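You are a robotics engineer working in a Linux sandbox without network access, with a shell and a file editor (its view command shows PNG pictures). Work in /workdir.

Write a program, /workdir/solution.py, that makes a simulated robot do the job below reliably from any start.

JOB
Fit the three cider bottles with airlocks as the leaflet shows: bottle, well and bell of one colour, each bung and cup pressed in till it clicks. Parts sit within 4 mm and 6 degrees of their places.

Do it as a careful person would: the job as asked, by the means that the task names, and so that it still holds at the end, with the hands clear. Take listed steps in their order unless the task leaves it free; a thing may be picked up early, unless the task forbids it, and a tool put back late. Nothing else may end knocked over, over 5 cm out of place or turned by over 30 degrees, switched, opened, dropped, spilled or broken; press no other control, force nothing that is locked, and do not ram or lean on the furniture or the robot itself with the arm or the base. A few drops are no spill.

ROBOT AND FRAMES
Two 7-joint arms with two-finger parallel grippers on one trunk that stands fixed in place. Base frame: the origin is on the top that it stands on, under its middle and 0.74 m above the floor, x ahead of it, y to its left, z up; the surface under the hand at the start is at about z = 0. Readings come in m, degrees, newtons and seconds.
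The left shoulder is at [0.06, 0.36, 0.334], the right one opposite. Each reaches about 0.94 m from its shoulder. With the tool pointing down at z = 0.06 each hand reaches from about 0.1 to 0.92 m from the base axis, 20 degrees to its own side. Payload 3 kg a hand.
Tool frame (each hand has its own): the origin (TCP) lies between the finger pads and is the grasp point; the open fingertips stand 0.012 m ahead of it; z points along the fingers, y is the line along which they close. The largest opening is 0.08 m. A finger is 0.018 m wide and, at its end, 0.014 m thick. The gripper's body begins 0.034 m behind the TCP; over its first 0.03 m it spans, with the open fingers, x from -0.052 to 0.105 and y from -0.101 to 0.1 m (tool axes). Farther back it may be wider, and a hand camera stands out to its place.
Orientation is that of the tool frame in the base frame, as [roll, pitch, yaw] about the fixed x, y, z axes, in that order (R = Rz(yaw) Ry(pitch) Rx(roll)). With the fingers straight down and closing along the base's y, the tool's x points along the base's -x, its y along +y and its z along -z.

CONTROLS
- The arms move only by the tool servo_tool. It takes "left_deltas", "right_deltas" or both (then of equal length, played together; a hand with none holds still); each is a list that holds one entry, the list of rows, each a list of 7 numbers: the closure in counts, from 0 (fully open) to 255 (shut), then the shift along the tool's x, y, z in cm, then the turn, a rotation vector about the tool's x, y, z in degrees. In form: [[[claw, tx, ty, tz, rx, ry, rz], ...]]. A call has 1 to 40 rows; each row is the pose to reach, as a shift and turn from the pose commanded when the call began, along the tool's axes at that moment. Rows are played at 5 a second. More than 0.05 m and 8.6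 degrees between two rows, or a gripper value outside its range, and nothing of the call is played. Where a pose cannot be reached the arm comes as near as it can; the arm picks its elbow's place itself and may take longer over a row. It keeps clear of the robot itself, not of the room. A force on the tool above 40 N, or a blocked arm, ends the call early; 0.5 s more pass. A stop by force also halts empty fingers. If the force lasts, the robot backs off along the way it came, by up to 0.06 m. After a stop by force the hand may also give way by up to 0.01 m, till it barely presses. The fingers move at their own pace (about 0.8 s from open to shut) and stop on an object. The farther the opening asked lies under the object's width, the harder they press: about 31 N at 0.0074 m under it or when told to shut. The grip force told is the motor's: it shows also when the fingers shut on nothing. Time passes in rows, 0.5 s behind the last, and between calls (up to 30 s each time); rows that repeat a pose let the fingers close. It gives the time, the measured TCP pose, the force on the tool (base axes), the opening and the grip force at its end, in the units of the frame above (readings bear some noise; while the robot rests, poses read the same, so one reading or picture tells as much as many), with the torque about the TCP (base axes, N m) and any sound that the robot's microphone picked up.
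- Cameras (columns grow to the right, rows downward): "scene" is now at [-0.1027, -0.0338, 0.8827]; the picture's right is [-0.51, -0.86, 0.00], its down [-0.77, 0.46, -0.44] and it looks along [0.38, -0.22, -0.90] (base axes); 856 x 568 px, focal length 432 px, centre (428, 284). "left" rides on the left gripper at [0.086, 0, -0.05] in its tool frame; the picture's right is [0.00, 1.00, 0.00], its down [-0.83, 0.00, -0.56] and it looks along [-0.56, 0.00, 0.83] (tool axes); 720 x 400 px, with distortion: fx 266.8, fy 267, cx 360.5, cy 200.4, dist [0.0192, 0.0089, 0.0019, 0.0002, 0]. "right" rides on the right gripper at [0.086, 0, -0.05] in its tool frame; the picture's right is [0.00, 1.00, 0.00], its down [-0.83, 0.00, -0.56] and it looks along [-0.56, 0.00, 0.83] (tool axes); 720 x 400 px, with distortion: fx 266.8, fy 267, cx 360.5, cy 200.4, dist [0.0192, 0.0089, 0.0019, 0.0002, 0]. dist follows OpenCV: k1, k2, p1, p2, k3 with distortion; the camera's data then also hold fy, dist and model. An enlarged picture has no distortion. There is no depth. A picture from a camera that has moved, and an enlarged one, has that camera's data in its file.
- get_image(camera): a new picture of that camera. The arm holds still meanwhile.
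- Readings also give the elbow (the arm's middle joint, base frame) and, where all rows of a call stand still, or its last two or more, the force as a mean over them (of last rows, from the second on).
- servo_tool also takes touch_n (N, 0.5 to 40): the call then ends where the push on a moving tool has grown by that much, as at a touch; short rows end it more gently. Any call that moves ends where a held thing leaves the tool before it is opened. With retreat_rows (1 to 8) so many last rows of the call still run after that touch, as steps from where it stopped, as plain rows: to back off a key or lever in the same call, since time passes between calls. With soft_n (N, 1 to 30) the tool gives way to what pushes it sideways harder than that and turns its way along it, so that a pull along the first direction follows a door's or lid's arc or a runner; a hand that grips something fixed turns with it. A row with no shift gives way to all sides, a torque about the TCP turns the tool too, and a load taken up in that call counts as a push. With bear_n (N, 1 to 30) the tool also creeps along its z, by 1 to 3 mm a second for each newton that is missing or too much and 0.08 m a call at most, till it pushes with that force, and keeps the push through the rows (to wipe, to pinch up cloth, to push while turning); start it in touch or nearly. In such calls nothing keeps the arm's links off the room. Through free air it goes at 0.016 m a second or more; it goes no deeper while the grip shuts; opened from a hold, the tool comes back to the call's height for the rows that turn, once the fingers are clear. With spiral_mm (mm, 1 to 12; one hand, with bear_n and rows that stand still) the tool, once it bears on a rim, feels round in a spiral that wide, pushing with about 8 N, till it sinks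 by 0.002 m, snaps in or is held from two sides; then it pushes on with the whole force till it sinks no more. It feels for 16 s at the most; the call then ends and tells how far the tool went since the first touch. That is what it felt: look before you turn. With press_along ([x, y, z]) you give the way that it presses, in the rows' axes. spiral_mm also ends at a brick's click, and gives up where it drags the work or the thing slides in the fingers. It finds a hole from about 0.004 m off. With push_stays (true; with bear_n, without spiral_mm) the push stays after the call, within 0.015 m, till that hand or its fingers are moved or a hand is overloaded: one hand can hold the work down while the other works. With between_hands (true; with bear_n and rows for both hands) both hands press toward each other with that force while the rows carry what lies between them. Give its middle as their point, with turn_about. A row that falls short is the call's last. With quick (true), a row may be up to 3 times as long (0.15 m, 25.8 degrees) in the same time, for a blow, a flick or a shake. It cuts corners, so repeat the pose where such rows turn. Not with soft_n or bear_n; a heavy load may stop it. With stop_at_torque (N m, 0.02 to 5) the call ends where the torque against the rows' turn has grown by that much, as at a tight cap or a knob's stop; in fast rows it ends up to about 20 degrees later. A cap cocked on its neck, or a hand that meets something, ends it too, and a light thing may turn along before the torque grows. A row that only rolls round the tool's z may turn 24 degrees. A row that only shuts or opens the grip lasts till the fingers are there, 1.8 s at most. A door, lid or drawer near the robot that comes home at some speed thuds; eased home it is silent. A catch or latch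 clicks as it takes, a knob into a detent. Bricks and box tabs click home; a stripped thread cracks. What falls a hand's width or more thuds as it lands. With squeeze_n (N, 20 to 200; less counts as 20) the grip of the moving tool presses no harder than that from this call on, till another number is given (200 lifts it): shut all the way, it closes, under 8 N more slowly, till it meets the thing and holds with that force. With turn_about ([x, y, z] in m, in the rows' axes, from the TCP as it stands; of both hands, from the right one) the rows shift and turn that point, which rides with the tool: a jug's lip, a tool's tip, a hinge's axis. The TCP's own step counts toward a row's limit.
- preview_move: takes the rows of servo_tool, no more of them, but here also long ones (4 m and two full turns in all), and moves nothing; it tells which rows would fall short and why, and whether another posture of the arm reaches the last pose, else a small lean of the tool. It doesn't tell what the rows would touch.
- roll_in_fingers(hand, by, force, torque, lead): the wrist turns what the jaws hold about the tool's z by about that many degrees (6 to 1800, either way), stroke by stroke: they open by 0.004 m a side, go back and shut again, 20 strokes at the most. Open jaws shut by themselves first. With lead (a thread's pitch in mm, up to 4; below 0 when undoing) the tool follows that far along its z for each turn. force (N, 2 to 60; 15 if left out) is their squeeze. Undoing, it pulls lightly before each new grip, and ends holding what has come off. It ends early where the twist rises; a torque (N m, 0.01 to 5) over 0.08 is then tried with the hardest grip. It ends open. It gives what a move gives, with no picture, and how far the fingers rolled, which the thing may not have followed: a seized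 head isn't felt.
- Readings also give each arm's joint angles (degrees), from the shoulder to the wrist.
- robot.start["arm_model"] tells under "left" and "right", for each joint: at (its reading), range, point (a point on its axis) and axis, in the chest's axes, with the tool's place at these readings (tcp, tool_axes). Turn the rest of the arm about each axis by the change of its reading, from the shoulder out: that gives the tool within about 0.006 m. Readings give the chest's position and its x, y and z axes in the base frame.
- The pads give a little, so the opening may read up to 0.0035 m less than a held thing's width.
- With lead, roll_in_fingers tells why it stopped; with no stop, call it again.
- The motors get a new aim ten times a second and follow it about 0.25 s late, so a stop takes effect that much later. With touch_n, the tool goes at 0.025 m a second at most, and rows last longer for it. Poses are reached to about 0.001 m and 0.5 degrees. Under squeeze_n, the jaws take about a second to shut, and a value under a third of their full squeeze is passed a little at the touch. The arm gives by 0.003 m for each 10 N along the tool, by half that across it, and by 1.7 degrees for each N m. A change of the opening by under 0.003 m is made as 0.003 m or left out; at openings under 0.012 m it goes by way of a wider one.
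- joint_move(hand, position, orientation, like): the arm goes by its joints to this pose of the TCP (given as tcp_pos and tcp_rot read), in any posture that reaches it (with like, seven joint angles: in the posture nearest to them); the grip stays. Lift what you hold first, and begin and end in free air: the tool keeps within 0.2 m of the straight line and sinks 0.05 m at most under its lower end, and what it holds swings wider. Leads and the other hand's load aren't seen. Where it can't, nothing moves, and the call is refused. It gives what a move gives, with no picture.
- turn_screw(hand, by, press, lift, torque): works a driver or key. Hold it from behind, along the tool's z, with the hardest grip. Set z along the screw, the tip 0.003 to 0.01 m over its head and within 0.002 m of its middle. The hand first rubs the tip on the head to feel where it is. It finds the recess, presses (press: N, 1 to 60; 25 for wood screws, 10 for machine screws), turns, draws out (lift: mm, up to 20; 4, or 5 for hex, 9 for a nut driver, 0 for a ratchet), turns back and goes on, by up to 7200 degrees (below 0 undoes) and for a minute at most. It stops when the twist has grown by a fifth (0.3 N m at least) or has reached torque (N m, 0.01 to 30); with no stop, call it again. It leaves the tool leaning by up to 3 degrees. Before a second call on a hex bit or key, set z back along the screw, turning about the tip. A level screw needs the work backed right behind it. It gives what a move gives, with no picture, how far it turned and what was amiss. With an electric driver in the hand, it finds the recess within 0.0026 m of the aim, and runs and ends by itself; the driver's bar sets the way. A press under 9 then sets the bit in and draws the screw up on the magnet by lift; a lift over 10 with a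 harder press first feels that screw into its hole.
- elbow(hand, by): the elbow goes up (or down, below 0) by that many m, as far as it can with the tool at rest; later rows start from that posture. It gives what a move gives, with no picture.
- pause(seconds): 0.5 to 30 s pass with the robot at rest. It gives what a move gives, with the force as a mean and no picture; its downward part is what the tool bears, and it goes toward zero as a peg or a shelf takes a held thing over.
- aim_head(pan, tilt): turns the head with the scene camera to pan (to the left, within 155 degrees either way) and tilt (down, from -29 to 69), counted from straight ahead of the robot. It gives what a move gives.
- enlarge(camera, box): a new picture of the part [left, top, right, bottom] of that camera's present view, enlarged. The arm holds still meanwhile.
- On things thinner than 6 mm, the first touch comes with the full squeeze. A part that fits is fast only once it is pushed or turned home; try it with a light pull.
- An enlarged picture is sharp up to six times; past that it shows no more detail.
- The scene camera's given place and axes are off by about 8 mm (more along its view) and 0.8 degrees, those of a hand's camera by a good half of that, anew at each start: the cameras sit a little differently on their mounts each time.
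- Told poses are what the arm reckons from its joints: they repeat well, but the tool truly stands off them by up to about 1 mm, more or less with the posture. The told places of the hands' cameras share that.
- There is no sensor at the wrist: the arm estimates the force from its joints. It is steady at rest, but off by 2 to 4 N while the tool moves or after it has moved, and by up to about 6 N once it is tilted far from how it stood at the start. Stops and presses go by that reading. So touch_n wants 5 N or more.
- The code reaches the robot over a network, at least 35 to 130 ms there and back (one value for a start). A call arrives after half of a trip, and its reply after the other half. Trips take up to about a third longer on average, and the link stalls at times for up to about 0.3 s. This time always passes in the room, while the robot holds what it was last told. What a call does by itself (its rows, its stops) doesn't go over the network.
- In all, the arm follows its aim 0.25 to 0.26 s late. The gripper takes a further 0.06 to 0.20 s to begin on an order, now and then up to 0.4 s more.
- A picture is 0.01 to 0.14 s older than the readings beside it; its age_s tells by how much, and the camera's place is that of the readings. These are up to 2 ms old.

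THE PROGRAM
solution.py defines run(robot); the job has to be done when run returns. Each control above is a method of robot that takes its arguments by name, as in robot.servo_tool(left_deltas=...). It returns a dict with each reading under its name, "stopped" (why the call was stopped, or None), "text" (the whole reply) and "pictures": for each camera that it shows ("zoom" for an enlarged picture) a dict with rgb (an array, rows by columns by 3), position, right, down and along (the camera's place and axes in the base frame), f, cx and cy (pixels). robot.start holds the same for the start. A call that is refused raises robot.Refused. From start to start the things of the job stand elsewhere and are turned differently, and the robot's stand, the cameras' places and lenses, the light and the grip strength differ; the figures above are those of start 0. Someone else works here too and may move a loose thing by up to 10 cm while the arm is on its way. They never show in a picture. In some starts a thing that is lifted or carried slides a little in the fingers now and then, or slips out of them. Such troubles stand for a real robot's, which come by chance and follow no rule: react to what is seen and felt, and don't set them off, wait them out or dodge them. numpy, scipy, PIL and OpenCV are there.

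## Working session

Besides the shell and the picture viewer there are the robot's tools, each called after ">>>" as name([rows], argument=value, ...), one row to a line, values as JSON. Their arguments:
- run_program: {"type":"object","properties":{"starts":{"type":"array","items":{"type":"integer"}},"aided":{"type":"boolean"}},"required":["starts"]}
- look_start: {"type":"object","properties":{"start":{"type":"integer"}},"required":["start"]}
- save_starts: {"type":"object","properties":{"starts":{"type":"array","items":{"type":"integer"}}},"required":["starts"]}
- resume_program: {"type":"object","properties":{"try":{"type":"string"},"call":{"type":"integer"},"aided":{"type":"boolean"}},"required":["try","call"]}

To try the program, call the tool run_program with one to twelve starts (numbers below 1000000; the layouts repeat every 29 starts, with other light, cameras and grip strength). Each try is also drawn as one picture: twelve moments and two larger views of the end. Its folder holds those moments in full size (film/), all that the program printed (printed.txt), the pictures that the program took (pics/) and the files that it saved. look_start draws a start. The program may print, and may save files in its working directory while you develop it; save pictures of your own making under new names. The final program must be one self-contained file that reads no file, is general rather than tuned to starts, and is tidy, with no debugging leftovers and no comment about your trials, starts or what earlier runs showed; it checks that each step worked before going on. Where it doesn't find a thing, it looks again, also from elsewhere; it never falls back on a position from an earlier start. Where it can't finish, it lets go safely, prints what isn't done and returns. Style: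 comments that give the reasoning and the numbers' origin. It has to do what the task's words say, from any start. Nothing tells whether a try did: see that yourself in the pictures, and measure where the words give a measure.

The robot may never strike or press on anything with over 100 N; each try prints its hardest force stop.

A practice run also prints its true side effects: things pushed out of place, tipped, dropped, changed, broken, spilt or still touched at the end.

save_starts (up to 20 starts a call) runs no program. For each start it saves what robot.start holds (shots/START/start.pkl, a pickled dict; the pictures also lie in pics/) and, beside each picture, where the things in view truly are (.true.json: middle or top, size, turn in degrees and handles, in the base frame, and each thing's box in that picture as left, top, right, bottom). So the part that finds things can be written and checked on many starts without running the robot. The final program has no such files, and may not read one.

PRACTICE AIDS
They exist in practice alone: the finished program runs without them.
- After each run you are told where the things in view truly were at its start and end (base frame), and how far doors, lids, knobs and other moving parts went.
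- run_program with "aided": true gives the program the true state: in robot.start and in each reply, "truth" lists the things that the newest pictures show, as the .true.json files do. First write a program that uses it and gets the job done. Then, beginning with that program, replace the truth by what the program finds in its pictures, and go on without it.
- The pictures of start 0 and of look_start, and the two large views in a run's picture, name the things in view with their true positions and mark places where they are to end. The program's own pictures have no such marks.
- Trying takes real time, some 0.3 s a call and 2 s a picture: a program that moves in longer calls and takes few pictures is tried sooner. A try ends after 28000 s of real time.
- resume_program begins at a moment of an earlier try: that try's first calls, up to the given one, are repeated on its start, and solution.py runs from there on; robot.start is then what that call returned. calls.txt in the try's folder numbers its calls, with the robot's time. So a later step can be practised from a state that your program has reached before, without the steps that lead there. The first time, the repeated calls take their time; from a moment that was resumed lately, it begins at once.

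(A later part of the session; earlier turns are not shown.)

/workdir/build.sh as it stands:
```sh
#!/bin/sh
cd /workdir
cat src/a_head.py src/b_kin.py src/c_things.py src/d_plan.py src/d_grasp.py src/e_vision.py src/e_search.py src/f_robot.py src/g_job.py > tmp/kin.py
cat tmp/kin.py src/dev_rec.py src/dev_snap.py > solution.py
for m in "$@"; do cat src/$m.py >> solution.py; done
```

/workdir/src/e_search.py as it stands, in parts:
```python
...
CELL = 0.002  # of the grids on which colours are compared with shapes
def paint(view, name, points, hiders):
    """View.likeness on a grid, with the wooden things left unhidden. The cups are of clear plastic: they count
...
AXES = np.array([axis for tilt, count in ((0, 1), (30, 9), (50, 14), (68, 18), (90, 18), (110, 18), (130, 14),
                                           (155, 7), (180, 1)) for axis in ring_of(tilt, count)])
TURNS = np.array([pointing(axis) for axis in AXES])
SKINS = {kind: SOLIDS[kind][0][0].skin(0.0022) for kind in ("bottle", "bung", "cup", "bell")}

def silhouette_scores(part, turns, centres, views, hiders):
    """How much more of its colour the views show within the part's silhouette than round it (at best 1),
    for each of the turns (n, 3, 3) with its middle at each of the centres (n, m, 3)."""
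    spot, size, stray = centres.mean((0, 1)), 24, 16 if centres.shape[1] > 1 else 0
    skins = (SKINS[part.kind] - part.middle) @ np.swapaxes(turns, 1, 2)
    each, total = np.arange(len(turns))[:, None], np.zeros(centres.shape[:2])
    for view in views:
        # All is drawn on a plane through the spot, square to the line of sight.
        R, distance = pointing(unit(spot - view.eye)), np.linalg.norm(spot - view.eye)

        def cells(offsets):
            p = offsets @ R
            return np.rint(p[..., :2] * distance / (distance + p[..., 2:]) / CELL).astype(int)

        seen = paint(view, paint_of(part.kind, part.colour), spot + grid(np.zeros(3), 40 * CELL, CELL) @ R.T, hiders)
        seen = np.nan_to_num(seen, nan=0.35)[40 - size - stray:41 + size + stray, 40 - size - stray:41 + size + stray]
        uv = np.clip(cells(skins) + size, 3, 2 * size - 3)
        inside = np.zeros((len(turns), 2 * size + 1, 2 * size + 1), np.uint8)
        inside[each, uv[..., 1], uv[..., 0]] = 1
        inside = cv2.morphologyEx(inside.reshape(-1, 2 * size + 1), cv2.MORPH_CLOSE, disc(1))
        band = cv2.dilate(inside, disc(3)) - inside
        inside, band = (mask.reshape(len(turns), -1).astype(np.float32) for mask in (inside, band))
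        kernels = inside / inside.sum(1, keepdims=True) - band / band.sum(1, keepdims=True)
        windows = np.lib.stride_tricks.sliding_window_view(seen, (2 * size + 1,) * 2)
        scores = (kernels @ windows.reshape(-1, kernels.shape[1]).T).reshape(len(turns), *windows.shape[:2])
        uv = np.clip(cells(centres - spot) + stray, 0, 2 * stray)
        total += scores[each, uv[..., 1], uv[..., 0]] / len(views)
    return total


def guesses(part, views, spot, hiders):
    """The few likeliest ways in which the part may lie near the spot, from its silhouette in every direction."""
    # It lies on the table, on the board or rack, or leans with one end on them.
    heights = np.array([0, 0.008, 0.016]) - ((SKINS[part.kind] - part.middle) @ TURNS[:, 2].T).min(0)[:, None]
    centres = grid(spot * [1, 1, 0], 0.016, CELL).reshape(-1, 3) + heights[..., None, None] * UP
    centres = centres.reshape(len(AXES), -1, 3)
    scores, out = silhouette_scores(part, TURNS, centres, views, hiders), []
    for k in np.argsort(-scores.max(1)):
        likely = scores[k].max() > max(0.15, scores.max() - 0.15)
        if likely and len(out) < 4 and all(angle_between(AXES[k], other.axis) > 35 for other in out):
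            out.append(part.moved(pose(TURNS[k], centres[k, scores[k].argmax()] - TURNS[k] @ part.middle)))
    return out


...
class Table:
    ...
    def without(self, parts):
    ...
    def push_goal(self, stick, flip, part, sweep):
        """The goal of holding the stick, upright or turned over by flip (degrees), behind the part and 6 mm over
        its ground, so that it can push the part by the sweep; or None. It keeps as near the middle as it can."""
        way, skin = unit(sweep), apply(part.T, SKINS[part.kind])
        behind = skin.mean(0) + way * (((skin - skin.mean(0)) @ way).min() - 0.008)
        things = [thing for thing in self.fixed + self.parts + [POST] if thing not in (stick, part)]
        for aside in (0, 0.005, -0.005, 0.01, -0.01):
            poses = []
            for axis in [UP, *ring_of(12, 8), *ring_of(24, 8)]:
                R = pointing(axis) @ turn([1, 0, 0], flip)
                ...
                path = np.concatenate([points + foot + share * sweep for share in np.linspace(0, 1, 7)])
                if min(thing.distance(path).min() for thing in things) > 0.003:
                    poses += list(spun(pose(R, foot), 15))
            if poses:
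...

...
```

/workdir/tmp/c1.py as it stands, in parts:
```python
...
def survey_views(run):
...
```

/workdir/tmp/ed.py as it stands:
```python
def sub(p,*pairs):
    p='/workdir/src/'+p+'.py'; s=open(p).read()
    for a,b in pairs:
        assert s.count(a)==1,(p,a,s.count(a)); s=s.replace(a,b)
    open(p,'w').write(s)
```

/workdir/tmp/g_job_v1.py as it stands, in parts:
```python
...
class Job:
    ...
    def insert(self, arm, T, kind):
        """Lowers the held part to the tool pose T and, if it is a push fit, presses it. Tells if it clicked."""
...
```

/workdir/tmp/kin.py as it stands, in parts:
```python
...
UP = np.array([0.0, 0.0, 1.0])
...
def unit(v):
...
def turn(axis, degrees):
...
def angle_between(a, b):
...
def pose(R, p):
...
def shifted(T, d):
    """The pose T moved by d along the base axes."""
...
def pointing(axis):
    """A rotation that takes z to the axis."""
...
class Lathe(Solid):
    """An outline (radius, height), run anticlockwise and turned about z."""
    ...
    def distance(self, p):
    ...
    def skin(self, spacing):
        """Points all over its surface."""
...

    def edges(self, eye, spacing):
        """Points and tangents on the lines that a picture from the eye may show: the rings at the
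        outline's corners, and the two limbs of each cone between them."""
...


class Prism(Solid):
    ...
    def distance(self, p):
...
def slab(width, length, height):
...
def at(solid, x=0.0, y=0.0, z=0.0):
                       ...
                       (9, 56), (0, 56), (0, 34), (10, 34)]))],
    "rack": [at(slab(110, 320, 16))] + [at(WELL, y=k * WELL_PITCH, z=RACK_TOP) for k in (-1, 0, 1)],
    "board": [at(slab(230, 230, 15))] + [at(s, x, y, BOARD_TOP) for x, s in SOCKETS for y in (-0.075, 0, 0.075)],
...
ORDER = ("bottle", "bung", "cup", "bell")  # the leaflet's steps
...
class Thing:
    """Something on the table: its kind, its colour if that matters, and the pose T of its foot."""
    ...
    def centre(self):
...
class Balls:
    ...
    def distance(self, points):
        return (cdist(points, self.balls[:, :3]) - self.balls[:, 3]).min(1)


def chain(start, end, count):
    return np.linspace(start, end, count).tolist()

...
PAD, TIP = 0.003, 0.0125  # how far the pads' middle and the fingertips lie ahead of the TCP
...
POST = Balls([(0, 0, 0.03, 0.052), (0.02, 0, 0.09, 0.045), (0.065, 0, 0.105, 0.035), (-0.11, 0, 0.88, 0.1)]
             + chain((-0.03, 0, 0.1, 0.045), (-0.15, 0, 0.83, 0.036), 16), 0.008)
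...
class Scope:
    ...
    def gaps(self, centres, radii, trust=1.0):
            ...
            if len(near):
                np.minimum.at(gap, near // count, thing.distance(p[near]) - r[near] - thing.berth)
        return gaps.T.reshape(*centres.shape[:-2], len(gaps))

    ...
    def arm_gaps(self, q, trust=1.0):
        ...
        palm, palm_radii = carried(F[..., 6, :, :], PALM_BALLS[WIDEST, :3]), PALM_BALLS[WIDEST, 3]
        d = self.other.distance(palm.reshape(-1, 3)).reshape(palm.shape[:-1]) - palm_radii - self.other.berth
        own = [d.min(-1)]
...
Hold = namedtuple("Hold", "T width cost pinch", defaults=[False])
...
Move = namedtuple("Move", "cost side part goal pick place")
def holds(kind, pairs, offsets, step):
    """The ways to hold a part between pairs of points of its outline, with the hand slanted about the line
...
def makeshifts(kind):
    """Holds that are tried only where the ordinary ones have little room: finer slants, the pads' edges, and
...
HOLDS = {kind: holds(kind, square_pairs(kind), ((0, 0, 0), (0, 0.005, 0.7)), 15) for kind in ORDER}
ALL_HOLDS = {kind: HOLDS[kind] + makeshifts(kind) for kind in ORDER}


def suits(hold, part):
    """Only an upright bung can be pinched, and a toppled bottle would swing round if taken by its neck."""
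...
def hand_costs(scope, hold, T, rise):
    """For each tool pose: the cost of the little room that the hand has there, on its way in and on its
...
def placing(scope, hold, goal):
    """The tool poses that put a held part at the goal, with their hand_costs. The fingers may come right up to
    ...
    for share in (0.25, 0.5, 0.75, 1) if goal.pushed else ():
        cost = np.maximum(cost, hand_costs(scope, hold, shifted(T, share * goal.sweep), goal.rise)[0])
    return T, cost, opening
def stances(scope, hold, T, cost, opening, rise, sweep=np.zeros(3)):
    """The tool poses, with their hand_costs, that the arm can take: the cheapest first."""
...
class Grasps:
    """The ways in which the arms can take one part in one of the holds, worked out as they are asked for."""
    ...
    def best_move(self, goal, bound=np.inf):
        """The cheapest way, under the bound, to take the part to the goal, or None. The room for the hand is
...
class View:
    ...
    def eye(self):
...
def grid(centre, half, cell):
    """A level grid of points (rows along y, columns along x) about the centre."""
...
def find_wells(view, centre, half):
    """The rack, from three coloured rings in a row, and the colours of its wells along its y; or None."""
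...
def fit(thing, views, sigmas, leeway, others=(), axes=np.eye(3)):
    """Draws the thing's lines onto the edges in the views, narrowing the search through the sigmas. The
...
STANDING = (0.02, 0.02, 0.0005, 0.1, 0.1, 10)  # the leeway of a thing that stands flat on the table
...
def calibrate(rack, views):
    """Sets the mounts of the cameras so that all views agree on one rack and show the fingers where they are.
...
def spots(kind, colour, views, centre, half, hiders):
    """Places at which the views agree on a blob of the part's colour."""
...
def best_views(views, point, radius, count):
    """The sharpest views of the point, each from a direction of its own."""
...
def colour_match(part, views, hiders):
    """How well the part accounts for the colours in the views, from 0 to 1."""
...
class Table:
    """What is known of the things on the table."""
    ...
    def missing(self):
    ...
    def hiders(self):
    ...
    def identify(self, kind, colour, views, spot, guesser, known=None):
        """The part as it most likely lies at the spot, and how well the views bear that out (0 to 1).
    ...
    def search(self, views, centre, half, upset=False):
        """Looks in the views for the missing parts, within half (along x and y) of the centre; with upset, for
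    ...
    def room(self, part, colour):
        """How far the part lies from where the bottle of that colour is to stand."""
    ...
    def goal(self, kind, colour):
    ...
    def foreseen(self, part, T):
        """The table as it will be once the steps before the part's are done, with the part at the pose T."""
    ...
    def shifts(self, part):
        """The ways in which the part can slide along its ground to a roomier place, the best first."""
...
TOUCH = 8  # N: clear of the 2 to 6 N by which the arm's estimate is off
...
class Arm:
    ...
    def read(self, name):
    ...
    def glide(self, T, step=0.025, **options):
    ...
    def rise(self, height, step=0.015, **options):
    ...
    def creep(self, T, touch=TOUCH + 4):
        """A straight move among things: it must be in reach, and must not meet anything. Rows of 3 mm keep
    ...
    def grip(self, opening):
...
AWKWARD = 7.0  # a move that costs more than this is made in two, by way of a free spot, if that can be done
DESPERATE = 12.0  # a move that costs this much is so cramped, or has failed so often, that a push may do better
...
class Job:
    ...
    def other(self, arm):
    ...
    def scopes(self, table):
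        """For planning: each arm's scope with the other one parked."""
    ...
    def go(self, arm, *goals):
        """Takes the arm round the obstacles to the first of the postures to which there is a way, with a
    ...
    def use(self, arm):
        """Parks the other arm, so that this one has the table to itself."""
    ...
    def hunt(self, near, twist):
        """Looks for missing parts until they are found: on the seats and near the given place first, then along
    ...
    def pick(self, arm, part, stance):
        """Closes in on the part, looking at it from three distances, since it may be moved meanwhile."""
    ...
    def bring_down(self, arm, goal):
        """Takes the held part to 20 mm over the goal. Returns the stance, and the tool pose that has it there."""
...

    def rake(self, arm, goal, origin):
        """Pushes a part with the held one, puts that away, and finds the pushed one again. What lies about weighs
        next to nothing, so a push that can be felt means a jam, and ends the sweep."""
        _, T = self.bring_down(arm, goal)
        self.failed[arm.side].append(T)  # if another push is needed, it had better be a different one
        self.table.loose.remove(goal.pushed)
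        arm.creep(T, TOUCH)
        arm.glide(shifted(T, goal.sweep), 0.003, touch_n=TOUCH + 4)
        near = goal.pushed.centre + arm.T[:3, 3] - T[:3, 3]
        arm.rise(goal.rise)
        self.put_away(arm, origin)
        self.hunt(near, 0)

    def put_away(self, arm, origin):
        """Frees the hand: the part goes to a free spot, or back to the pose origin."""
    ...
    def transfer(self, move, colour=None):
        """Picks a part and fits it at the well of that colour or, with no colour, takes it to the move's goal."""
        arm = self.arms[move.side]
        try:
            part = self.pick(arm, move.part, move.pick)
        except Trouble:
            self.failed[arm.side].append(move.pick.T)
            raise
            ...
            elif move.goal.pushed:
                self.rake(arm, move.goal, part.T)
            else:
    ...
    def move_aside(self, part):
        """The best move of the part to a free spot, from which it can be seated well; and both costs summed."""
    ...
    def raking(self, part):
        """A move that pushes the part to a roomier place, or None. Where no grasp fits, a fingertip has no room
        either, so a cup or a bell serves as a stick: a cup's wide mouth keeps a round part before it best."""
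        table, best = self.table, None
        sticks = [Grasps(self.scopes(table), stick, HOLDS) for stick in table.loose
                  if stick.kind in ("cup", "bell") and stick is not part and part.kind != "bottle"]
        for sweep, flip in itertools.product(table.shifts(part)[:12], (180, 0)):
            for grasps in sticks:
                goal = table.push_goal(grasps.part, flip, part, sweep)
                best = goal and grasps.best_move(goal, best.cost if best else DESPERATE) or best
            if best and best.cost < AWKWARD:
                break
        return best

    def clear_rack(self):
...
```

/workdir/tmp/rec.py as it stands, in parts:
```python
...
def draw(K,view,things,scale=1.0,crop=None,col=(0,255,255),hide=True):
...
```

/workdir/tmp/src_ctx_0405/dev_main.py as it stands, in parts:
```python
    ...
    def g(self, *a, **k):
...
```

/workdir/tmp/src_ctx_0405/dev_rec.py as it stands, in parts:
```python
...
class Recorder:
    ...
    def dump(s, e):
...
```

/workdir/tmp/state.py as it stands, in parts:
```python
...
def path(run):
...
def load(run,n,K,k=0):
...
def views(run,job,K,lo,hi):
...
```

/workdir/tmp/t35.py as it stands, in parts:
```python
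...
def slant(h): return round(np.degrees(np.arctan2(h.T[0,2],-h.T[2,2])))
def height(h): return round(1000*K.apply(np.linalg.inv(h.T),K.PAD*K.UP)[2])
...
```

View /workdir/tmp/m.jpg

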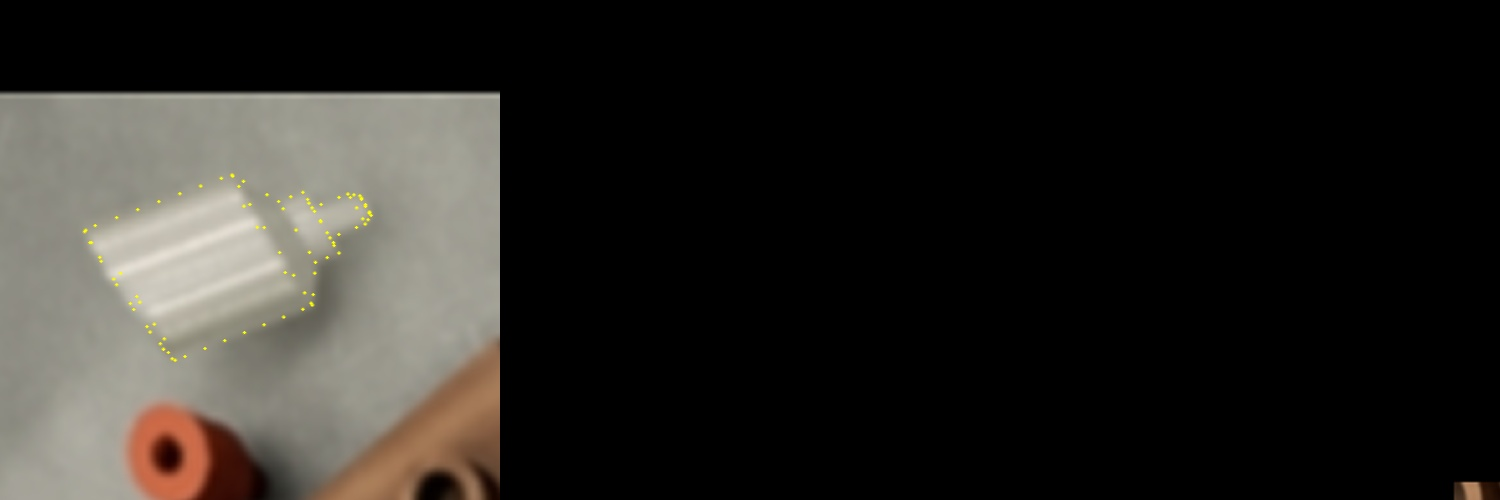

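```bash
cd /workdir/tmp && export OMP_NUM_THREADS=1 OPENBLAS_NUM_THREADS=1 && cat > c7.py <<'E'
import sys,time,pickle; sys.path.insert(0,'/workdir/tmp')
import kin as K, numpy as np, state, rec, cv2
from kin import *
np.set_printoptions(precision=3,suppress=True)
P,cols,M=pickle.load(open('tab_029_start315.pkl','rb')); P=[Thing(*a) for a in P]
j=state.load('029_start315',0,K)
for s in M: j.arms[s].mount=M[s]
t=Table(P[0],cols,P[1],P[2]); t.loose=P[3:]
V=state.views('029_start315',j,K,64,98)
c=np.array([.468,.052,.019]); ims=[]
R=pointing(unit([0.058,0.998,0])); cup=Thing('cup',pose(R,c-R@[0,0,.0385]))
for k in (0,4,8):
    W=V[k:k+4]; wide=[v for v in W if v.wide]; place=c*[1,1,0]
    S=spots('cup',None,wide,place,(.2,.3),t.hiders()); print(k,[v.eye for v in wide],[s for s in S if np.linalg.norm(s-c)<.05])
    for s in S:
        if np.linalg.norm(s-c)<.05:
            p,sc=t.identify('cup',None,W,s,guesses); print('  ',p and (p.centre,p.axis),sc)
    p,sc=t.identify('cup',None,W,c,lambda *a:[],cup); print(' true',p.centre,p.axis,sc,colour_match(p,best_views(W,c,.03,4),t.hiders()))
    ims.append(np.hstack([rec.draw(K,v,[cup,t.leaflet],340,(c,.07)) for v in W]))
cv2.imwrite('m.jpg',np.vstack(ims))
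E
python3 c7.py
```

```text
snapshot 63 hunt
0 [array([0.523, 0.326, 0.433]), array([0.494, 0.182, 0.473])] [array([0.462, 0.068, 0.02 ])]
   (array([0.466, 0.073, 0.039]), array([ 0., -0., -1.])) 0.14857311343702362
 true [0.469 0.053 0.019] [-0.168  0.986  0.001] 0.3595159134280663 0.6080113215702111
4 [array([0.514, 0.126, 0.433]), array([ 0.484, -0.018,  0.472])] [array([0.462, 0.074, 0.02 ])]
   (array([0.465, 0.075, 0.042]), array([ 0.053, -0.431, -0.901])) 0.19723490298832
 true [0.469 0.054 0.019] [-0.165  0.986  0.   ] 0.46713566008125473 0.7144773826422978
8 [array([0.454, 0.022, 0.433]), array([ 0.422, -0.123,  0.472])] [array([0.46 , 0.074, 0.036])]
   (array([0.466, 0.065, 0.049]), array([-0.03 ,  0.459, -0.888])) 0.20793781701776562
 true [0.469 0.054 0.019] [-0.162  0.987  0.   ] 0.435036680465023 0.6665070697863051
```

View /workdir/tmp/m.jpg

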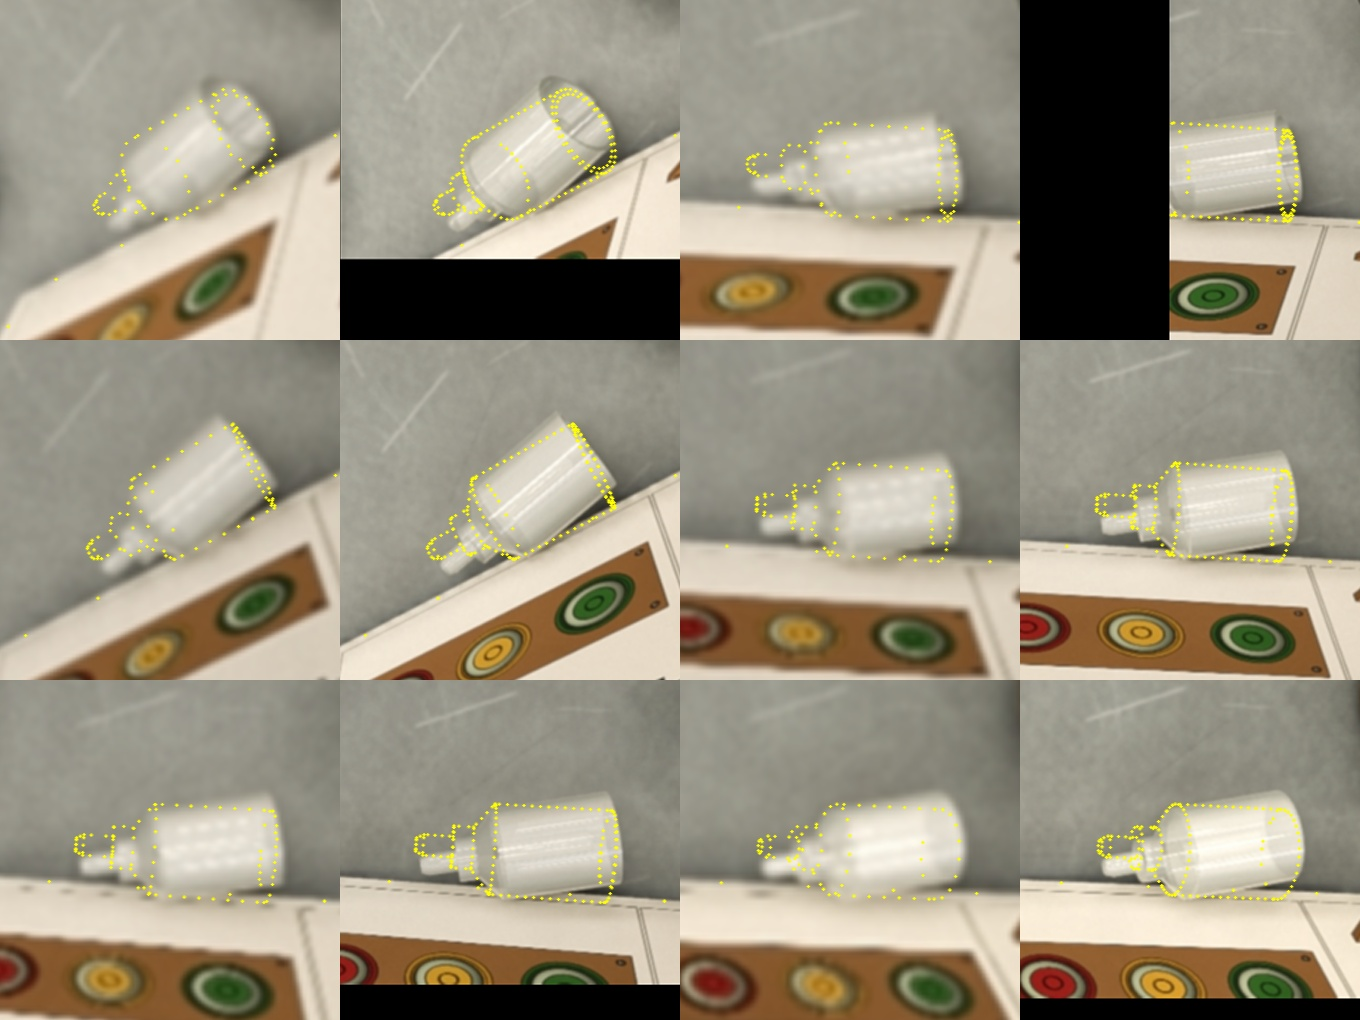

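```bash
cd /workdir && python3 - <<'E'
import sys; sys.path.insert(0,'/workdir/tmp')
from ed import sub
sub('e_search',('''    centres = grid(spot * [1, 1, 0], 0.016, CELL).reshape(-1, 3) + heights[..., None, None] * UP
    centres = centres.reshape(len(AXES), -1, 3)
''','''    centres = grid(spot * [1, 1, 0], 0.016, CELL).reshape(-1, 3) + heights[..., None, None] * UP
    bulk = AXES * [1, 1, 0] * (SKINS[part.kind].mean(0) - part.middle)[2]  # the spot marks this, not the middle
    centres = centres.reshape(len(AXES), -1, 3) - bulk[:, None]
'''),
('''    spot, size, stray = centres.mean((0, 1)), 24, 16 if centres.shape[1] > 1 else 0
''','''    spot, size, stray = centres.mean((0, 1)), 24, 20 if centres.shape[1] > 1 else 0
    rim = 44 - size - stray  # cells that are painted only to tell the ground by
'''),
('''grid(np.zeros(3), 40 * CELL, CELL) @ R.T, hiders)
        seen = np.nan_to_num(seen, nan=0.35)[40 - size - stray:41 + size + stray, 40 - size - stray:41 + size + stray]
''','''grid(np.zeros(3), 44 * CELL, CELL) @ R.T, hiders)
        seen = np.nan_to_num(seen, nan=0.35)[rim:len(seen) - rim, rim:len(seen) - rim]
'''))
E
./build.sh dev_main; cd tmp; export OMP_NUM_THREADS=1 OPENBLAS_NUM_THREADS=1; python3 c7.py; cat v16.sh; ls t1*.py t2*.py | tr '\n' ' '
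```

```text
snapshot 63 hunt
0 [array([0.523, 0.326, 0.433]), array([0.494, 0.182, 0.473])] [array([0.462, 0.068, 0.02 ])]
   (array([0.466, 0.073, 0.039]), array([ 0., -0., -1.])) 0.14857311343702362
 true [0.469 0.053 0.019] [-0.168  0.986  0.001] 0.3595159134280663 0.6080113215702111
4 [array([0.514, 0.126, 0.433]), array([ 0.484, -0.018,  0.472])] [array([0.462, 0.074, 0.02 ])]
   (array([0.468, 0.054, 0.019]), array([-0.167,  0.986, -0.   ])) 0.3961065581482211
 true [0.469 0.054 0.019] [-0.165  0.986  0.   ] 0.46713566008125473 0.7144773826422978
8 [array([0.454, 0.022, 0.433]), array([ 0.422, -0.123,  0.472])] [array([0.46 , 0.074, 0.036])]
   (array([0.466, 0.079, 0.02 ]), array([ 0.061, -0.889,  0.454])) 0.19810106142539635
 true [0.469 0.054 0.019] [-0.162  0.987  0.   ] 0.435036680465023 0.6665070697863051
cd /workdir; ./build.sh p9; export OMP_NUM_THREADS=1 OPENBLAS_NUM_THREADS=1; (python tmp/t16.py 0 8 $1 > tmp/o1 2>&1 & python tmp/t16.py 8 16 $1 > tmp/o2 2>&1; wait); cat tmp/o1 tmp/o2
python -c "
import pickle,sys; sys.path.insert(0,'tmp'); import mont
a,b=[pickle.load(open(f'tmp/ims{k}.pkl','rb')) for k in (0,8)]; mont.mont((a[0]+b[0])[:48],8,200,200,labels=a[1]+b[1])"
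t1.py t10.py t11.py t12.py t13.py t14.py t15.py t16.py t17.py t18.py t19.py t2.py t20.py t21.py t22.py t23.py t24.py t25.py t26.py t27.py t28.py t29.py 
```

```bash
cd /workdir/tmp; export OMP_NUM_THREADS=1 OPENBLAS_NUM_THREADS=1; cat > c8.py <<'E'
exec(open('c7.py').read().split('for k in (0,4,8)')[0])
ims=[]
_s=K.silhouette_scores
def ss(part,turns,centres,views,hiders):
    r=_s(part,turns,centres,views,hiders)
    if len(turns)>1:
        m=r.max(1); o=np.argsort(-m); a=np.argmax(AXES@[-.165,.986,0]); print('  best',[(np.round(AXES[k],1).tolist(),round(m[k],2)) for k in o[:3]],'true',round(m[a],2),list(o).index(a),centres[a,r[a].argmax()])
        row=[]
        for view in views:
            spot=centres.mean((0,1)); R=pointing(unit(spot-view.eye))
            seen=paint(view,'white',spot+grid(np.zeros(3),44*CELL,CELL)@R.T,hiders); im=cv2.cvtColor((np.nan_to_num(seen)*255).astype(np.uint8),cv2.COLOR_GRAY2BGR); im[np.isnan(seen)]=(0,0,150); row.append(cv2.resize(im,(300,300),interpolation=0))
        ims.append(np.hstack(row+[0*row[0]]*(4-len(row))))
    return r
K.silhouette_scores=ss
for k in (0,4,8):
    W=V[k:k+4]; wide=[v for v in W if v.wide]; place=c*[1,1,0]
    for s in spots('cup',None,wide,place,(.2,.3),t.hiders()):
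        if np.linalg.norm(s-c)<.05:
            G=guesses(cup,best_views(W,s,.03,4),s,t.hiders()); print([(g.centre,g.axis) for g in G])
cv2.imwrite('m.jpg',np.vstack(ims))
E
python3 c8.py
```

```text
snapshot 63 hunt
  best [([0.0, 0.0, -1.0], np.float64(0.51)), ([-0.1, -0.4, -0.9], np.float64(0.49)), ([0.1, 0.5, 0.9], np.float64(0.42))] true 0.36 13 [0.474 0.055 0.027]
[(array([0.462, 0.076, 0.046]), array([ 0.,  0., -1.])), (array([0.465, 0.074, 0.035]), array([0.087, 0.492, 0.866])), (array([0.466, 0.089, 0.039]), array([-0.17 , -0.747, -0.643])), (array([0.455, 0.058, 0.02 ]), array([0.161, 0.913, 0.375]))]
  best [([-0.1, -0.4, -0.9], np.float64(0.57)), ([-0.1, 0.4, -0.9], np.float64(0.57)), ([0.0, 0.0, -1.0], np.float64(0.53))] true 0.49 4 [0.464 0.053 0.027]
[(array([0.463, 0.076, 0.043]), array([-0.094, -0.412, -0.906])), (array([0.463, 0.064, 0.043]), array([-0.094,  0.412, -0.906])), (array([0.459, 0.074, 0.035]), array([ 0.087, -0.492,  0.866])), (array([0.464, 0.053, 0.027]), array([-0.174,  0.985,  0.   ]))]
  best [([-0.1, 0.4, -0.9], np.float64(0.53)), ([0.0, 0.0, -1.0], np.float64(0.52)), ([0.2, 0.7, -0.6], np.float64(0.49))] true 0.42 15 [0.47  0.053 0.019]
[(array([0.463, 0.064, 0.051]), array([-0.094,  0.412, -0.906])), (array([0.46 , 0.062, 0.046]), array([0., 0., 1.])), (array([0.458, 0.075, 0.043]), array([ 0.263, -0.33 , -0.906])), (array([0.464, 0.075, 0.035]), array([ 0.17 , -0.747,  0.643]))]
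```

View /workdir/tmp/m.jpg

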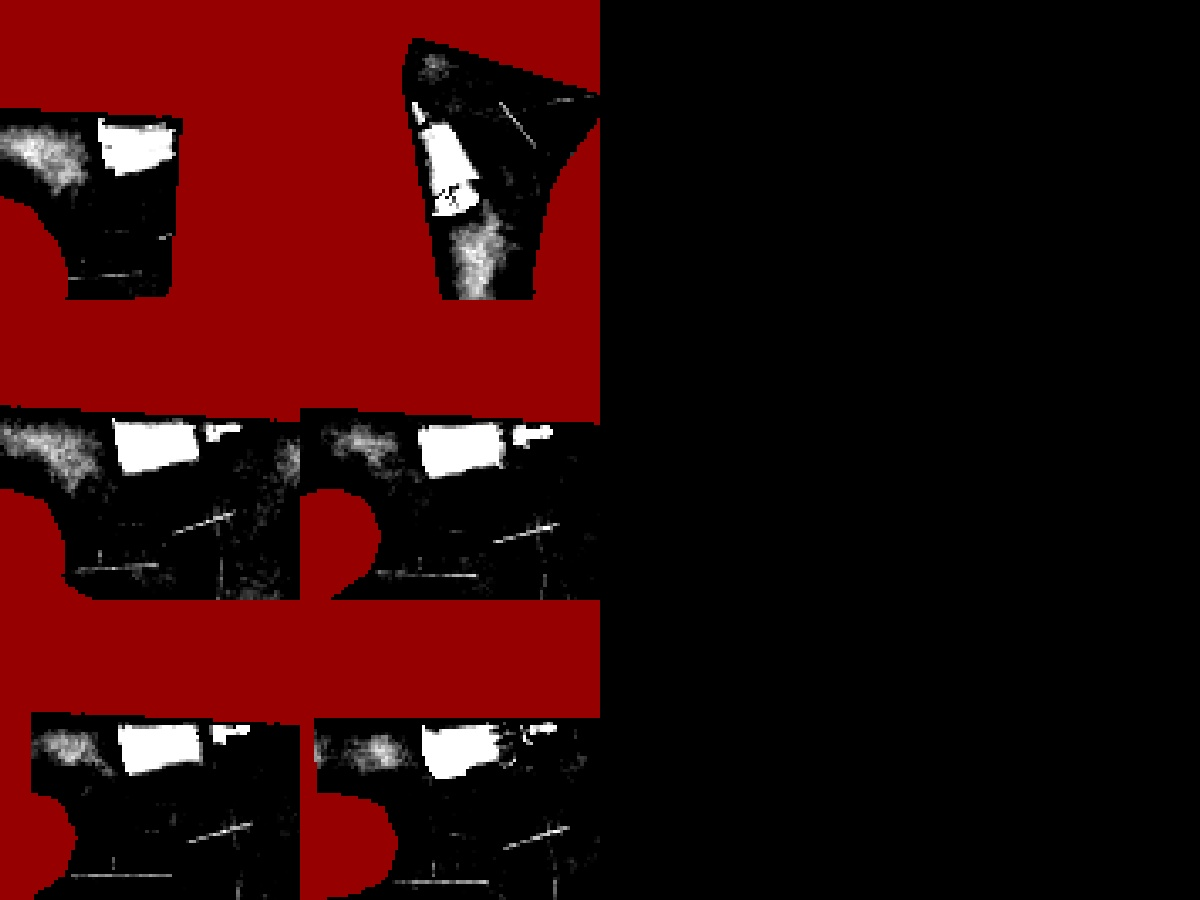

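```bash
cd /workdir && python3 - <<'E'
import sys; sys.path.insert(0,'/workdir/tmp')
from ed import sub
sub('e_search',('''    for k in np.argsort(-scores.max(1)):
        likely = scores[k].max() > max(0.15, scores.max() - 0.15)
        if likely and len(out) < 4 and all(angle_between(AXES[k], other.axis) > 35 for other in out):
''','''    # Of a part that is half hidden, small silhouettes fit best, so the tilts that it rests at get a head start.
    resting = [min(abs(angle_between(axis, UP) - tilt) for tilt in RESTS[part.kind]) < 10 for axis in AXES]
    merit = scores.max(1) + 0.1 * np.array(resting)
    for k in np.argsort(-merit):
        likely = scores[k].max() > 0.15 and merit[k] > merit.max() - 0.22
        if likely and len(out) < 6 and all(angle_between(AXES[k], other.axis) > 35 for other in out):
'''),
('''# The tilts at which a part lies still on flat ground.
RESTS = {"bottle": (0, 90), "bung": (0, 65, 90, 180), "bell": (0, 77, 128, 180), "cup": (63, 90, 180)}


''',''),
('''TURNS = np.array([pointing(axis) for axis in AXES])
''','''TURNS = np.array([pointing(axis) for axis in AXES])
# The tilts at which a part lies still on flat ground.
RESTS = {"bottle": (0, 90), "bung": (0, 65, 90, 180), "bell": (0, 77, 128, 180), "cup": (63, 90, 180)}
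'''))
E
./build.sh dev_main; cd tmp; export OMP_NUM_THREADS=1 OPENBLAS_NUM_THREADS=1; python3 c7.py | grep -v true
cat > c9.py <<'E'
"""survey regression against the truth of the layout"""
import sys,time,pickle,json; from c1 import *
from kin import *
np.set_printoptions(precision=3,suppress=True)
def truth(s):
    T={}
    for f in glob.glob(f'/workdir/shots/{s}/pics/*.true.json'):
        d=json.load(open(f))
        for t in (d if isinstance(d,list) else d.get('things',[])):
            if 'centre' in t: T[(t['name'],tuple(t['centre']))]=t
    return list(T.values())
if __name__=='__main__':
  for run in sys.argv[1:]:
    t0=time.time(); arms,V=survey_views(run)
    rack,cols=K.find_wells(V[0],[0.3,0.05],(0.25,0.6)); rack=K.calibrate(rack,V)
    W=[v for v in V if v.wide]
    t=Table(rack,cols,*(fit(f(W,rack)[0],V,(0.0012,0.0007),STANDING)[0] for f in (find_leaflet,find_board)))
    t.search(V,[0.3,rack.centre[1]],(0.32,0.64)); T=truth(int(run[-3:])%29); bad=[]; unk=0
    for p in t.loose:
        ts=[x for x in T if p.kind in x['name'] and (p.colour or '') in x['name']]
        x=min(ts,key=lambda x:math.dist(x['centre'],p.centre),default=None); e=math.dist(x['centre'],p.centre) if x else 1
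        if e>.05 and len(ts)<(1 if p.colour else 3): unk+=1
        elif e>.004 or abs(x['tilt']-angle_between(p.axis,UP))>10: bad.append((str(p),p.centre,round(e*1000),round(angle_between(p.axis,UP)),x['tilt']))
    print(run[-3:],int(run[-3:])%29,'%.0fs'%(time.time()-t0),'unk',unk,t.missing() or '',bad or '',flush=True)
    pickle.dump(([(p.kind,p.T,p.colour) for p in t.fixed[:3]+t.loose],cols,{s:a.mount for s,a in arms.items()}),open(f'tab_{run}.pkl','wb'))
E
(timeout 560 python3 c9.py $(ls ../runs | grep -E '^02[67]_') 028_start304 > c1a.txt 2>&1 &  timeout 560 python3 c9.py $(ls ../runs | grep -E '^02[89]_' | tail -n +2) > c1b.txt 2>&1; wait); cat c1a.txt c1b.txt
```

```text
snapshot 63 hunt
0 [array([0.523, 0.326, 0.433]), array([0.494, 0.182, 0.473])] [array([0.462, 0.068, 0.02 ])]
   (array([0.47 , 0.054, 0.019]), array([-0.209,  0.978,  0.   ])) 0.2890647870562426
4 [array([0.514, 0.126, 0.433]), array([ 0.484, -0.018,  0.472])] [array([0.462, 0.074, 0.02 ])]
   (array([0.468, 0.054, 0.019]), array([-0.167,  0.986, -0.   ])) 0.3961065581482211
8 [array([0.454, 0.022, 0.433]), array([ 0.422, -0.123,  0.472])] [array([0.46 , 0.074, 0.036])]
   (array([0.469, 0.054, 0.019]), array([-0.163,  0.987,  0.   ])) 0.3784146289457985
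290 0 51s unk 2 [('cup', None)] 
291 1 71s unk 0  
294 4 75s unk 0 [('bung', None)] 
295 5 51s unk 2  
297 7 55s unk 1  
298 8 48s unk 1  
299 9 54s unk 0  
300 10 48s unk 1  
292 2 41s unk 1  
293 3 39s unk 0  
305 15 43s unk 0  
306 16 57s unk 0  
307 17 71s unk 0  
308 18 62s unk 0  [('cup', array([ 0.338, -0.431,  0.016]), 3, 71, 90)]
309 19 59s unk 0  
320 1 58s unk 0  
330 11 71s unk 0  
310 20 45s unk 0  
311 21 41s unk 0  [('cup', array([ 0.434, -0.452,  0.02 ]), 4, 63, 63)]
312 22 43s unk 0  
```

```bash
cd /workdir/tmp; export OMP_NUM_THREADS=1 OPENBLAS_NUM_THREADS=1
(python3 c9.py 027_start296 027_start301 027_start302 027_start303 028_start304 029_start313 029_start314 029_start315 029_start316 029_start317 > c1a.txt 2>&1 &)
python3 c6.py | head -4; cat > d1.py <<'E'
import sys,time,pickle; sys.path.insert(0,'/workdir/tmp')
import kin as K, numpy as np, t35
from kin import *
np.set_printoptions(precision=3,suppress=True)
def tab(name):
    P,cols,M=pickle.load(open(f'/workdir/tmp/tab_{name}.pkl','rb')); P=[Thing(*a) for a in P]
    t=Table(P[0],cols,P[1],P[2]); t.loose=P[3:]; return t
def desc(m): return m and f'{m.part} {m.side} cost {m.cost:.1f} slant {t35.slant(m.pick.hold)} h {t35.height(m.pick.hold)} w {m.pick.hold.width:.3f} open {m.pick.opening:.3f} z {m.pick.T[:3,2]} y {m.pick.T[:3,1]} -> {m.place.T[:3,3]} {m.goal.pushed and m.goal.sweep}'
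if __name__=='__main__':
    t=tab('25'); cup=t.loose[-1]; j=t35.J(t)
    for name,tt in (('now',t),('later',t.foreseen(cup,cup.T))):
        j.table=tt; c=tt.loose[-1]; t0=time.time()
        g=Grasps(j.scopes(tt),c,ALL_HOLDS); ok=[k for k in range(len(g.holds)) if np.isfinite(g.room(k)[1]).any()]
        print(name,len(g.holds),'room',len(ok),'picks',sum(bool(g.picks(k,s)) for k in ok for s in g.scopes),time.time()-t0)
        print([(t35.slant(g.holds[k]),t35.height(g.holds[k]),round(g.holds[k].width,3),round(g.holds[k].cost+g.room(k)[1].min(),1)) for k in ok][:20])
        m,cost=j.move_aside(c); print(desc(m),cost,time.time()-t0)
        print('shifts',tt.shifts(c)[:12])
E
python3 d1.py
```

```text
snapshot 63 hunt
[77, 78, 81, 82, 85, 86, 89, 90, 93, 94, 97, 98]
[]
[]
now 1710 room 0 picks 0 4.122967958450317
[]
None inf 7.905713319778442
shifts [array([-0.063, -0.049,  0.   ]), array([-0.069, -0.04 ,  0.   ]), array([-0.035, -0.035,  0.   ]), array([-0.057, -0.057,  0.   ]), array([-0.04, -0.03,  0.  ]), array([-0.03, -0.04,  0.  ]), array([-0.025, -0.043,  0.   ]), array([-0.019, -0.046,  0.   ]), array([-0.043, -0.025,  0.   ]), array([-0.074, -0.031,  0.   ]), array([-0.046, -0.019,  0.   ]), array([-0.018, -0.024,  0.   ])]
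later 1710 room 0 picks 0 4.036775350570679
[]
None inf 8.150954961776733
shifts [array([-0.042,  0.102,  0.   ]), array([-0.04 ,  0.069,  0.   ]), array([-0.035,  0.035,  0.   ]), array([-0.028,  0.106,  0.   ]), array([-0.031,  0.074,  0.   ]), array([-0.04,  0.03,  0.  ]), array([-0.03,  0.04,  0.  ]), array([-0.043,  0.025,  0.   ]), array([-0.049,  0.063,  0.   ]), array([-0.055,  0.095,  0.   ]), array([-0.046,  0.019,  0.   ]), array([-0.043, -0.025,  0.   ])]
```

```bash
cd /workdir && python3 - <<'E'
import sys; sys.path.insert(0,'/workdir/tmp')
from ed import sub
sub('c_things',('''    "rack": [at(slab(110''','''    "fingers": [at(Lathe([(0, 0), (9, 0), (9, 45), (0, 45)]))],  # the rod that fits into both when they are shut
    "rack": [at(slab(110'''),
('''    def edges(self, eye, spacing):
        """Points and tangents, in the thing's own axes''','''    def clearance(self, points):
        """The distance less the berth. Low down it needs little, since a touch there only slides the thing."""
        return self.distance(points) - self.berth * np.clip(points[:, 2] / 0.03 - 0.5, 0.25, 1)

    def edges(self, eye, spacing):
        """Points and tangents, in the thing's own axes'''),
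('''        return (cdist(points, self.balls[:, :3]) - self.balls[:, 3]).min(1)
''','''        return (cdist(points, self.balls[:, :3]) - self.balls[:, 3]).min(1)

    def clearance(self, points):
        return self.distance(points) - self.berth
'''))
sub('d_plan',("thing.distance(p[near]) - r[near] - thing.berth)","thing.clearance(p[near]) - r[near])"),
("self.other.distance(palm.reshape(-1, 3)).reshape(palm.shape[:-1]) - palm_radii - self.other.berth","self.other.clearance(palm.reshape(-1, 3)).reshape(palm.shape[:-1]) - palm_radii"))
sub('d_grasp',("hand_costs(scope, hold, shifted(T, share * goal.sweep), goal.rise)[0])","hand_costs(scope.without(goal.pushed), hold, shifted(T, share * goal.sweep), goal.rise)[0])"),
('''ALL_HOLDS = {kind: HOLDS[kind] + makeshifts(kind) for kind in ORDER}
''','''ALL_HOLDS = {kind: HOLDS[kind] + makeshifts(kind) for kind in ORDER}
# For a push, the shut fingers count as a stick that the hand always holds.
FINGERS, SHUT = Thing("fingers", np.eye(4)), Hold(pose(turn([0, 1, 0], 180), TIP * UP), 0.0, 0)
'''))
sub('e_search',('for kind in ("bottle", "bung", "cup", "bell")}','for kind in (*ORDER, "fingers")}'),
('''        things = [thing for thing in self.fixed + self.parts + [POST] if thing not in (stick, part)]
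''','''        things = sorted((thing for thing in self.fixed + self.parts + [POST] if thing not in (stick, part)),
                        key=lambda thing: thing.distance(behind[None])[0])[:8]
'''),
("if min(thing.distance(path).min() for thing in things) > 0.003:","if all(thing.distance(path).min() > 0.003 for thing in things):"))
sub('g_job',('''        """A move that pushes the part to a roomier place, or None. Where no grasp fits, a fingertip has no room
        either, so a cup or a bell serves as a stick: a cup's wide mouth keeps a round part before it best."""
        table, best = self.table, None
        sticks = [Grasps(self.scopes(table), stick, HOLDS) for stick in table.loose
                  if stick.kind in ("cup", "bell") and stick is not part and part.kind != "bottle"]
        for sweep, flip in itertools.product(table.shifts(part)[:12], (180, 0)):
            for grasps in sticks:
                goal = table.push_goal(grasps.part, flip, part, sweep)
                best = goal and grasps.best_move(goal, best.cost if best else DESPERATE) or best
            if best and best.cost < AWKWARD:
                break
        return best
''','''        """A move that pushes the part to a roomier place, or None. The shut fingers do that if the hand has room;
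        else a cup or a bell serves as a stick: a cup's wide mouth keeps a round part before it best."""
        table, scopes, moves, patience = self.table, self.scopes(self.table), [], 40
        sticks = [Grasps(scopes, stick, HOLDS) for stick in table.loose
                  if stick.kind in ("cup", "bell") and stick is not part]
        for sweep in table.shifts(part) if part.kind != "bottle" or part.toppled else ():
            goal = table.push_goal(FINGERS, 0, part, sweep)
            for scope in scopes if goal else ():
                moves += [Move(stance.cost + scope.delay, scope.side, FINGERS, goal, stance, stance)
                          for stance in stances(scope, SHUT, *placing(scope, SHUT, goal), goal.rise, sweep)[:1]]
            for flip, grasps in itertools.product((180, 0), sticks):
                bound = min([move.cost for move in moves] + [DESPERATE])
                goal = patience and bound > AWKWARD and table.push_goal(grasps.part, flip, part, sweep)
                if goal:
                    moves, patience = moves + list(filter(None, [grasps.best_move(goal, bound)])), patience - 1
            if any(move.cost < AWKWARD for move in moves):
                break
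        return min(moves, key=lambda move: move.cost, default=None)
'''),
('''    def rake(self, arm, goal, origin):
        """Pushes a part with the held one, puts that away, and finds the pushed one again. What lies about weighs
        next to nothing, so a push that can be felt means a jam, and ends the sweep."""
        _, T = self.bring_down(arm, goal)
        self.failed[arm.side].append(T)  # if another push is needed, it had better be a different one
        self.table.loose.remove(goal.pushed)
        arm.creep(T, TOUCH)
        arm.glide(shifted(T, goal.sweep), 0.003, touch_n=TOUCH + 4)
        near = goal.pushed.centre + arm.T[:3, 3] - T[:3, 3]
        arm.rise(goal.rise)
        self.put_away(arm, origin)
        self.hunt(near, 0)
''','''    def rake(self, arm, move, origin=None):
        """Pushes a part with the shut fingers, or with the held part, which it then puts away; and finds the pushed
        one again. What lies about weighs little, so a push that can be felt means a jam, and ends the sweep."""
        goal, T = move.goal, move.place.T
        if arm.load:
            T = self.bring_down(arm, goal)[1]
        else:
            self.use(arm)
            arm.grip(0)
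            self.go(arm, move.place.above)
        self.failed[arm.side].append(T)  # if another push is needed, it had better be a different one
        self.table.loose.remove(goal.pushed)
        with contextlib.suppress(Trouble):
            arm.creep(T, TOUCH)
            arm.glide(shifted(T, goal.sweep), 0.003, touch_n=TOUCH + 4)
        near = goal.pushed.centre + (arm.T[:3, 3] - T[:3, 3]) * [1, 1, 0]
        arm.rise(T[2, 3] + goal.rise - arm.T[2, 3])
        if arm.load:
            self.put_away(arm, origin)
        self.hunt(near, 0)
'''),
('''        arm = self.arms[move.side]
        try:
            part = self.pick''','''        arm = self.arms[move.side]
        if move.part is FINGERS:
            return self.rake(arm, move)
        try:
            part = self.pick'''),
("self.rake(arm, move.goal, part.T)","self.rake(arm, move, part.T)"))
E
./build.sh dev_main; cd tmp; export OMP_NUM_THREADS=1 OPENBLAS_NUM_THREADS=1; sed -i "s/        print('shifts',tt.shifts(c)\[:12\])/        m=j.raking(c); print('rake',desc(m),time.time()-t0)/" d1.py; python3 d1.py; cat c1a.txt
```

```text
now 1710 room 0 picks 0 3.7372629642486572
[]
None inf 7.648244857788086
rake None 37.80542969703674
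later 1710 room 10 picks 8 4.4651405811309814
[(105, 53, 0.059, np.float64(6.4)), (98, 54, 0.059, np.float64(6.2)), (90, 54, 0.059, np.float64(5.9)), (82, 54, 0.059, np.float64(5.7)), (75, 55, 0.059, np.float64(5.8)), (98, 57, 0.059, np.float64(7.4)), (90, 57, 0.059, np.float64(7.5)), (-68, 55, 0.059, np.float64(6.9)), (-75, 55, 0.059, np.float64(5.8)), (-82, 54, 0.059, np.float64(5.7))]
cup left cost 9.1 slant -75 h 55 w 0.059 open 0.071 z [ 0.468 -0.066 -0.881] y [-0.432 -0.887 -0.164] -> [0.366 0.417 0.027] None 10.517715813161045 9.658808946609497
rake green bell right cost 1.6 slant 15 h 54 w 0.018 open 0.036 z [-0.243 -0.088 -0.966] y [-0.342  0.94   0.   ] -> [ 0.462 -0.014  0.064] [-0.014  0.109  0.   ] 24.22633409500122
296 6 39s unk 1  
301 11 37s unk 0  
302 12 34s unk 1  
303 13 34s unk 1  
304 14 39s unk 2  
```

```bash
cd /workdir/tmp; export OMP_NUM_THREADS=1 OPENBLAS_NUM_THREADS=1; cat > d2.py <<'E'
from d1 import *
t=tab('25'); cup=t.loose[-1]; j=t35.J(t); t=j.table=t.foreseen(cup,cup.T); c=t.loose[-1]; t0=time.time()
S=t.shifts(c); print(len(S))
for sw in S:
    g=t.push_goal(FINGERS,0,c,sw)
    if g:
        out=[]
        for s in j.scopes(t):
            pl=placing(s,SHUT,g); st=stances(s,SHUT,*pl,g.rise,sw); out.append((int(np.isfinite(pl[1]).sum()),st and (round(st[0].cost,1),st[0].T[:3,3],st[0].T[:3,2])))
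        print(sw,len(g.poses),out)
print(time.time()-t0)
E
python3 d2.py
```

```text
58
[-0.014  0.109  0.   ] 240 [(0, []), (0, [])]
[-0.01   0.079  0.   ] 240 [(0, []), (0, [])]
[-0.019 -0.046  0.   ] 192 [(0, []), (0, [])]
[-0.011 -0.028  0.   ] 192 [(0, []), (0, [])]
[-0.007  0.05   0.   ] 240 [(0, []), (0, [])]
[-0.013 -0.048  0.   ] 216 [(0, []), (0, [])]
[-0.004  0.03   0.   ] 240 [(0, []), (0, [])]
[-0.008 -0.029  0.   ] 216 [(0, []), (0, [])]
[0.   0.11 0.  ] 264 [(3, []), (3, [])]
3.912750005722046
```

```bash
cd /workdir && python3 - <<'E'
import sys; sys.path.insert(0,'/workdir/tmp')
from ed import sub
sub('e_search',('''        behind = skin.mean(0) + way * (((skin - skin.mean(0)) @ way).min() - 0.008)
''','''        start = 0.02 if stick is FINGERS else 0.008  # one way, the fingers are 12 mm thicker than their rod
        behind = skin.mean(0) + way * (((skin - skin.mean(0)) @ way).min() - start)
'''))
E
./build.sh dev_main; cd tmp; export OMP_NUM_THREADS=1 OPENBLAS_NUM_THREADS=1; python3 d2.py; cat c1a.txt | tail -5
```

```text
58
[-0.014  0.109  0.   ] 24 [(0, []), (0, [])]
[-0.01   0.079  0.   ] 24 [(0, []), (0, [])]
[-0.007  0.05   0.   ] 24 [(0, []), (0, [])]
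[-0.013 -0.048  0.   ] 120 [(0, []), (0, [])]
[-0.004  0.03   0.   ] 24 [(0, []), (0, [])]
[-0.008 -0.029  0.   ] 120 [(0, []), (0, [])]
[0.   0.11 0.  ] 264 [(6, []), (6, [])]
2.39772367477417
301 11 37s unk 0  
302 12 34s unk 1  
303 13 34s unk 1  
304 14 39s unk 2  
313 23 40s unk 1  
```

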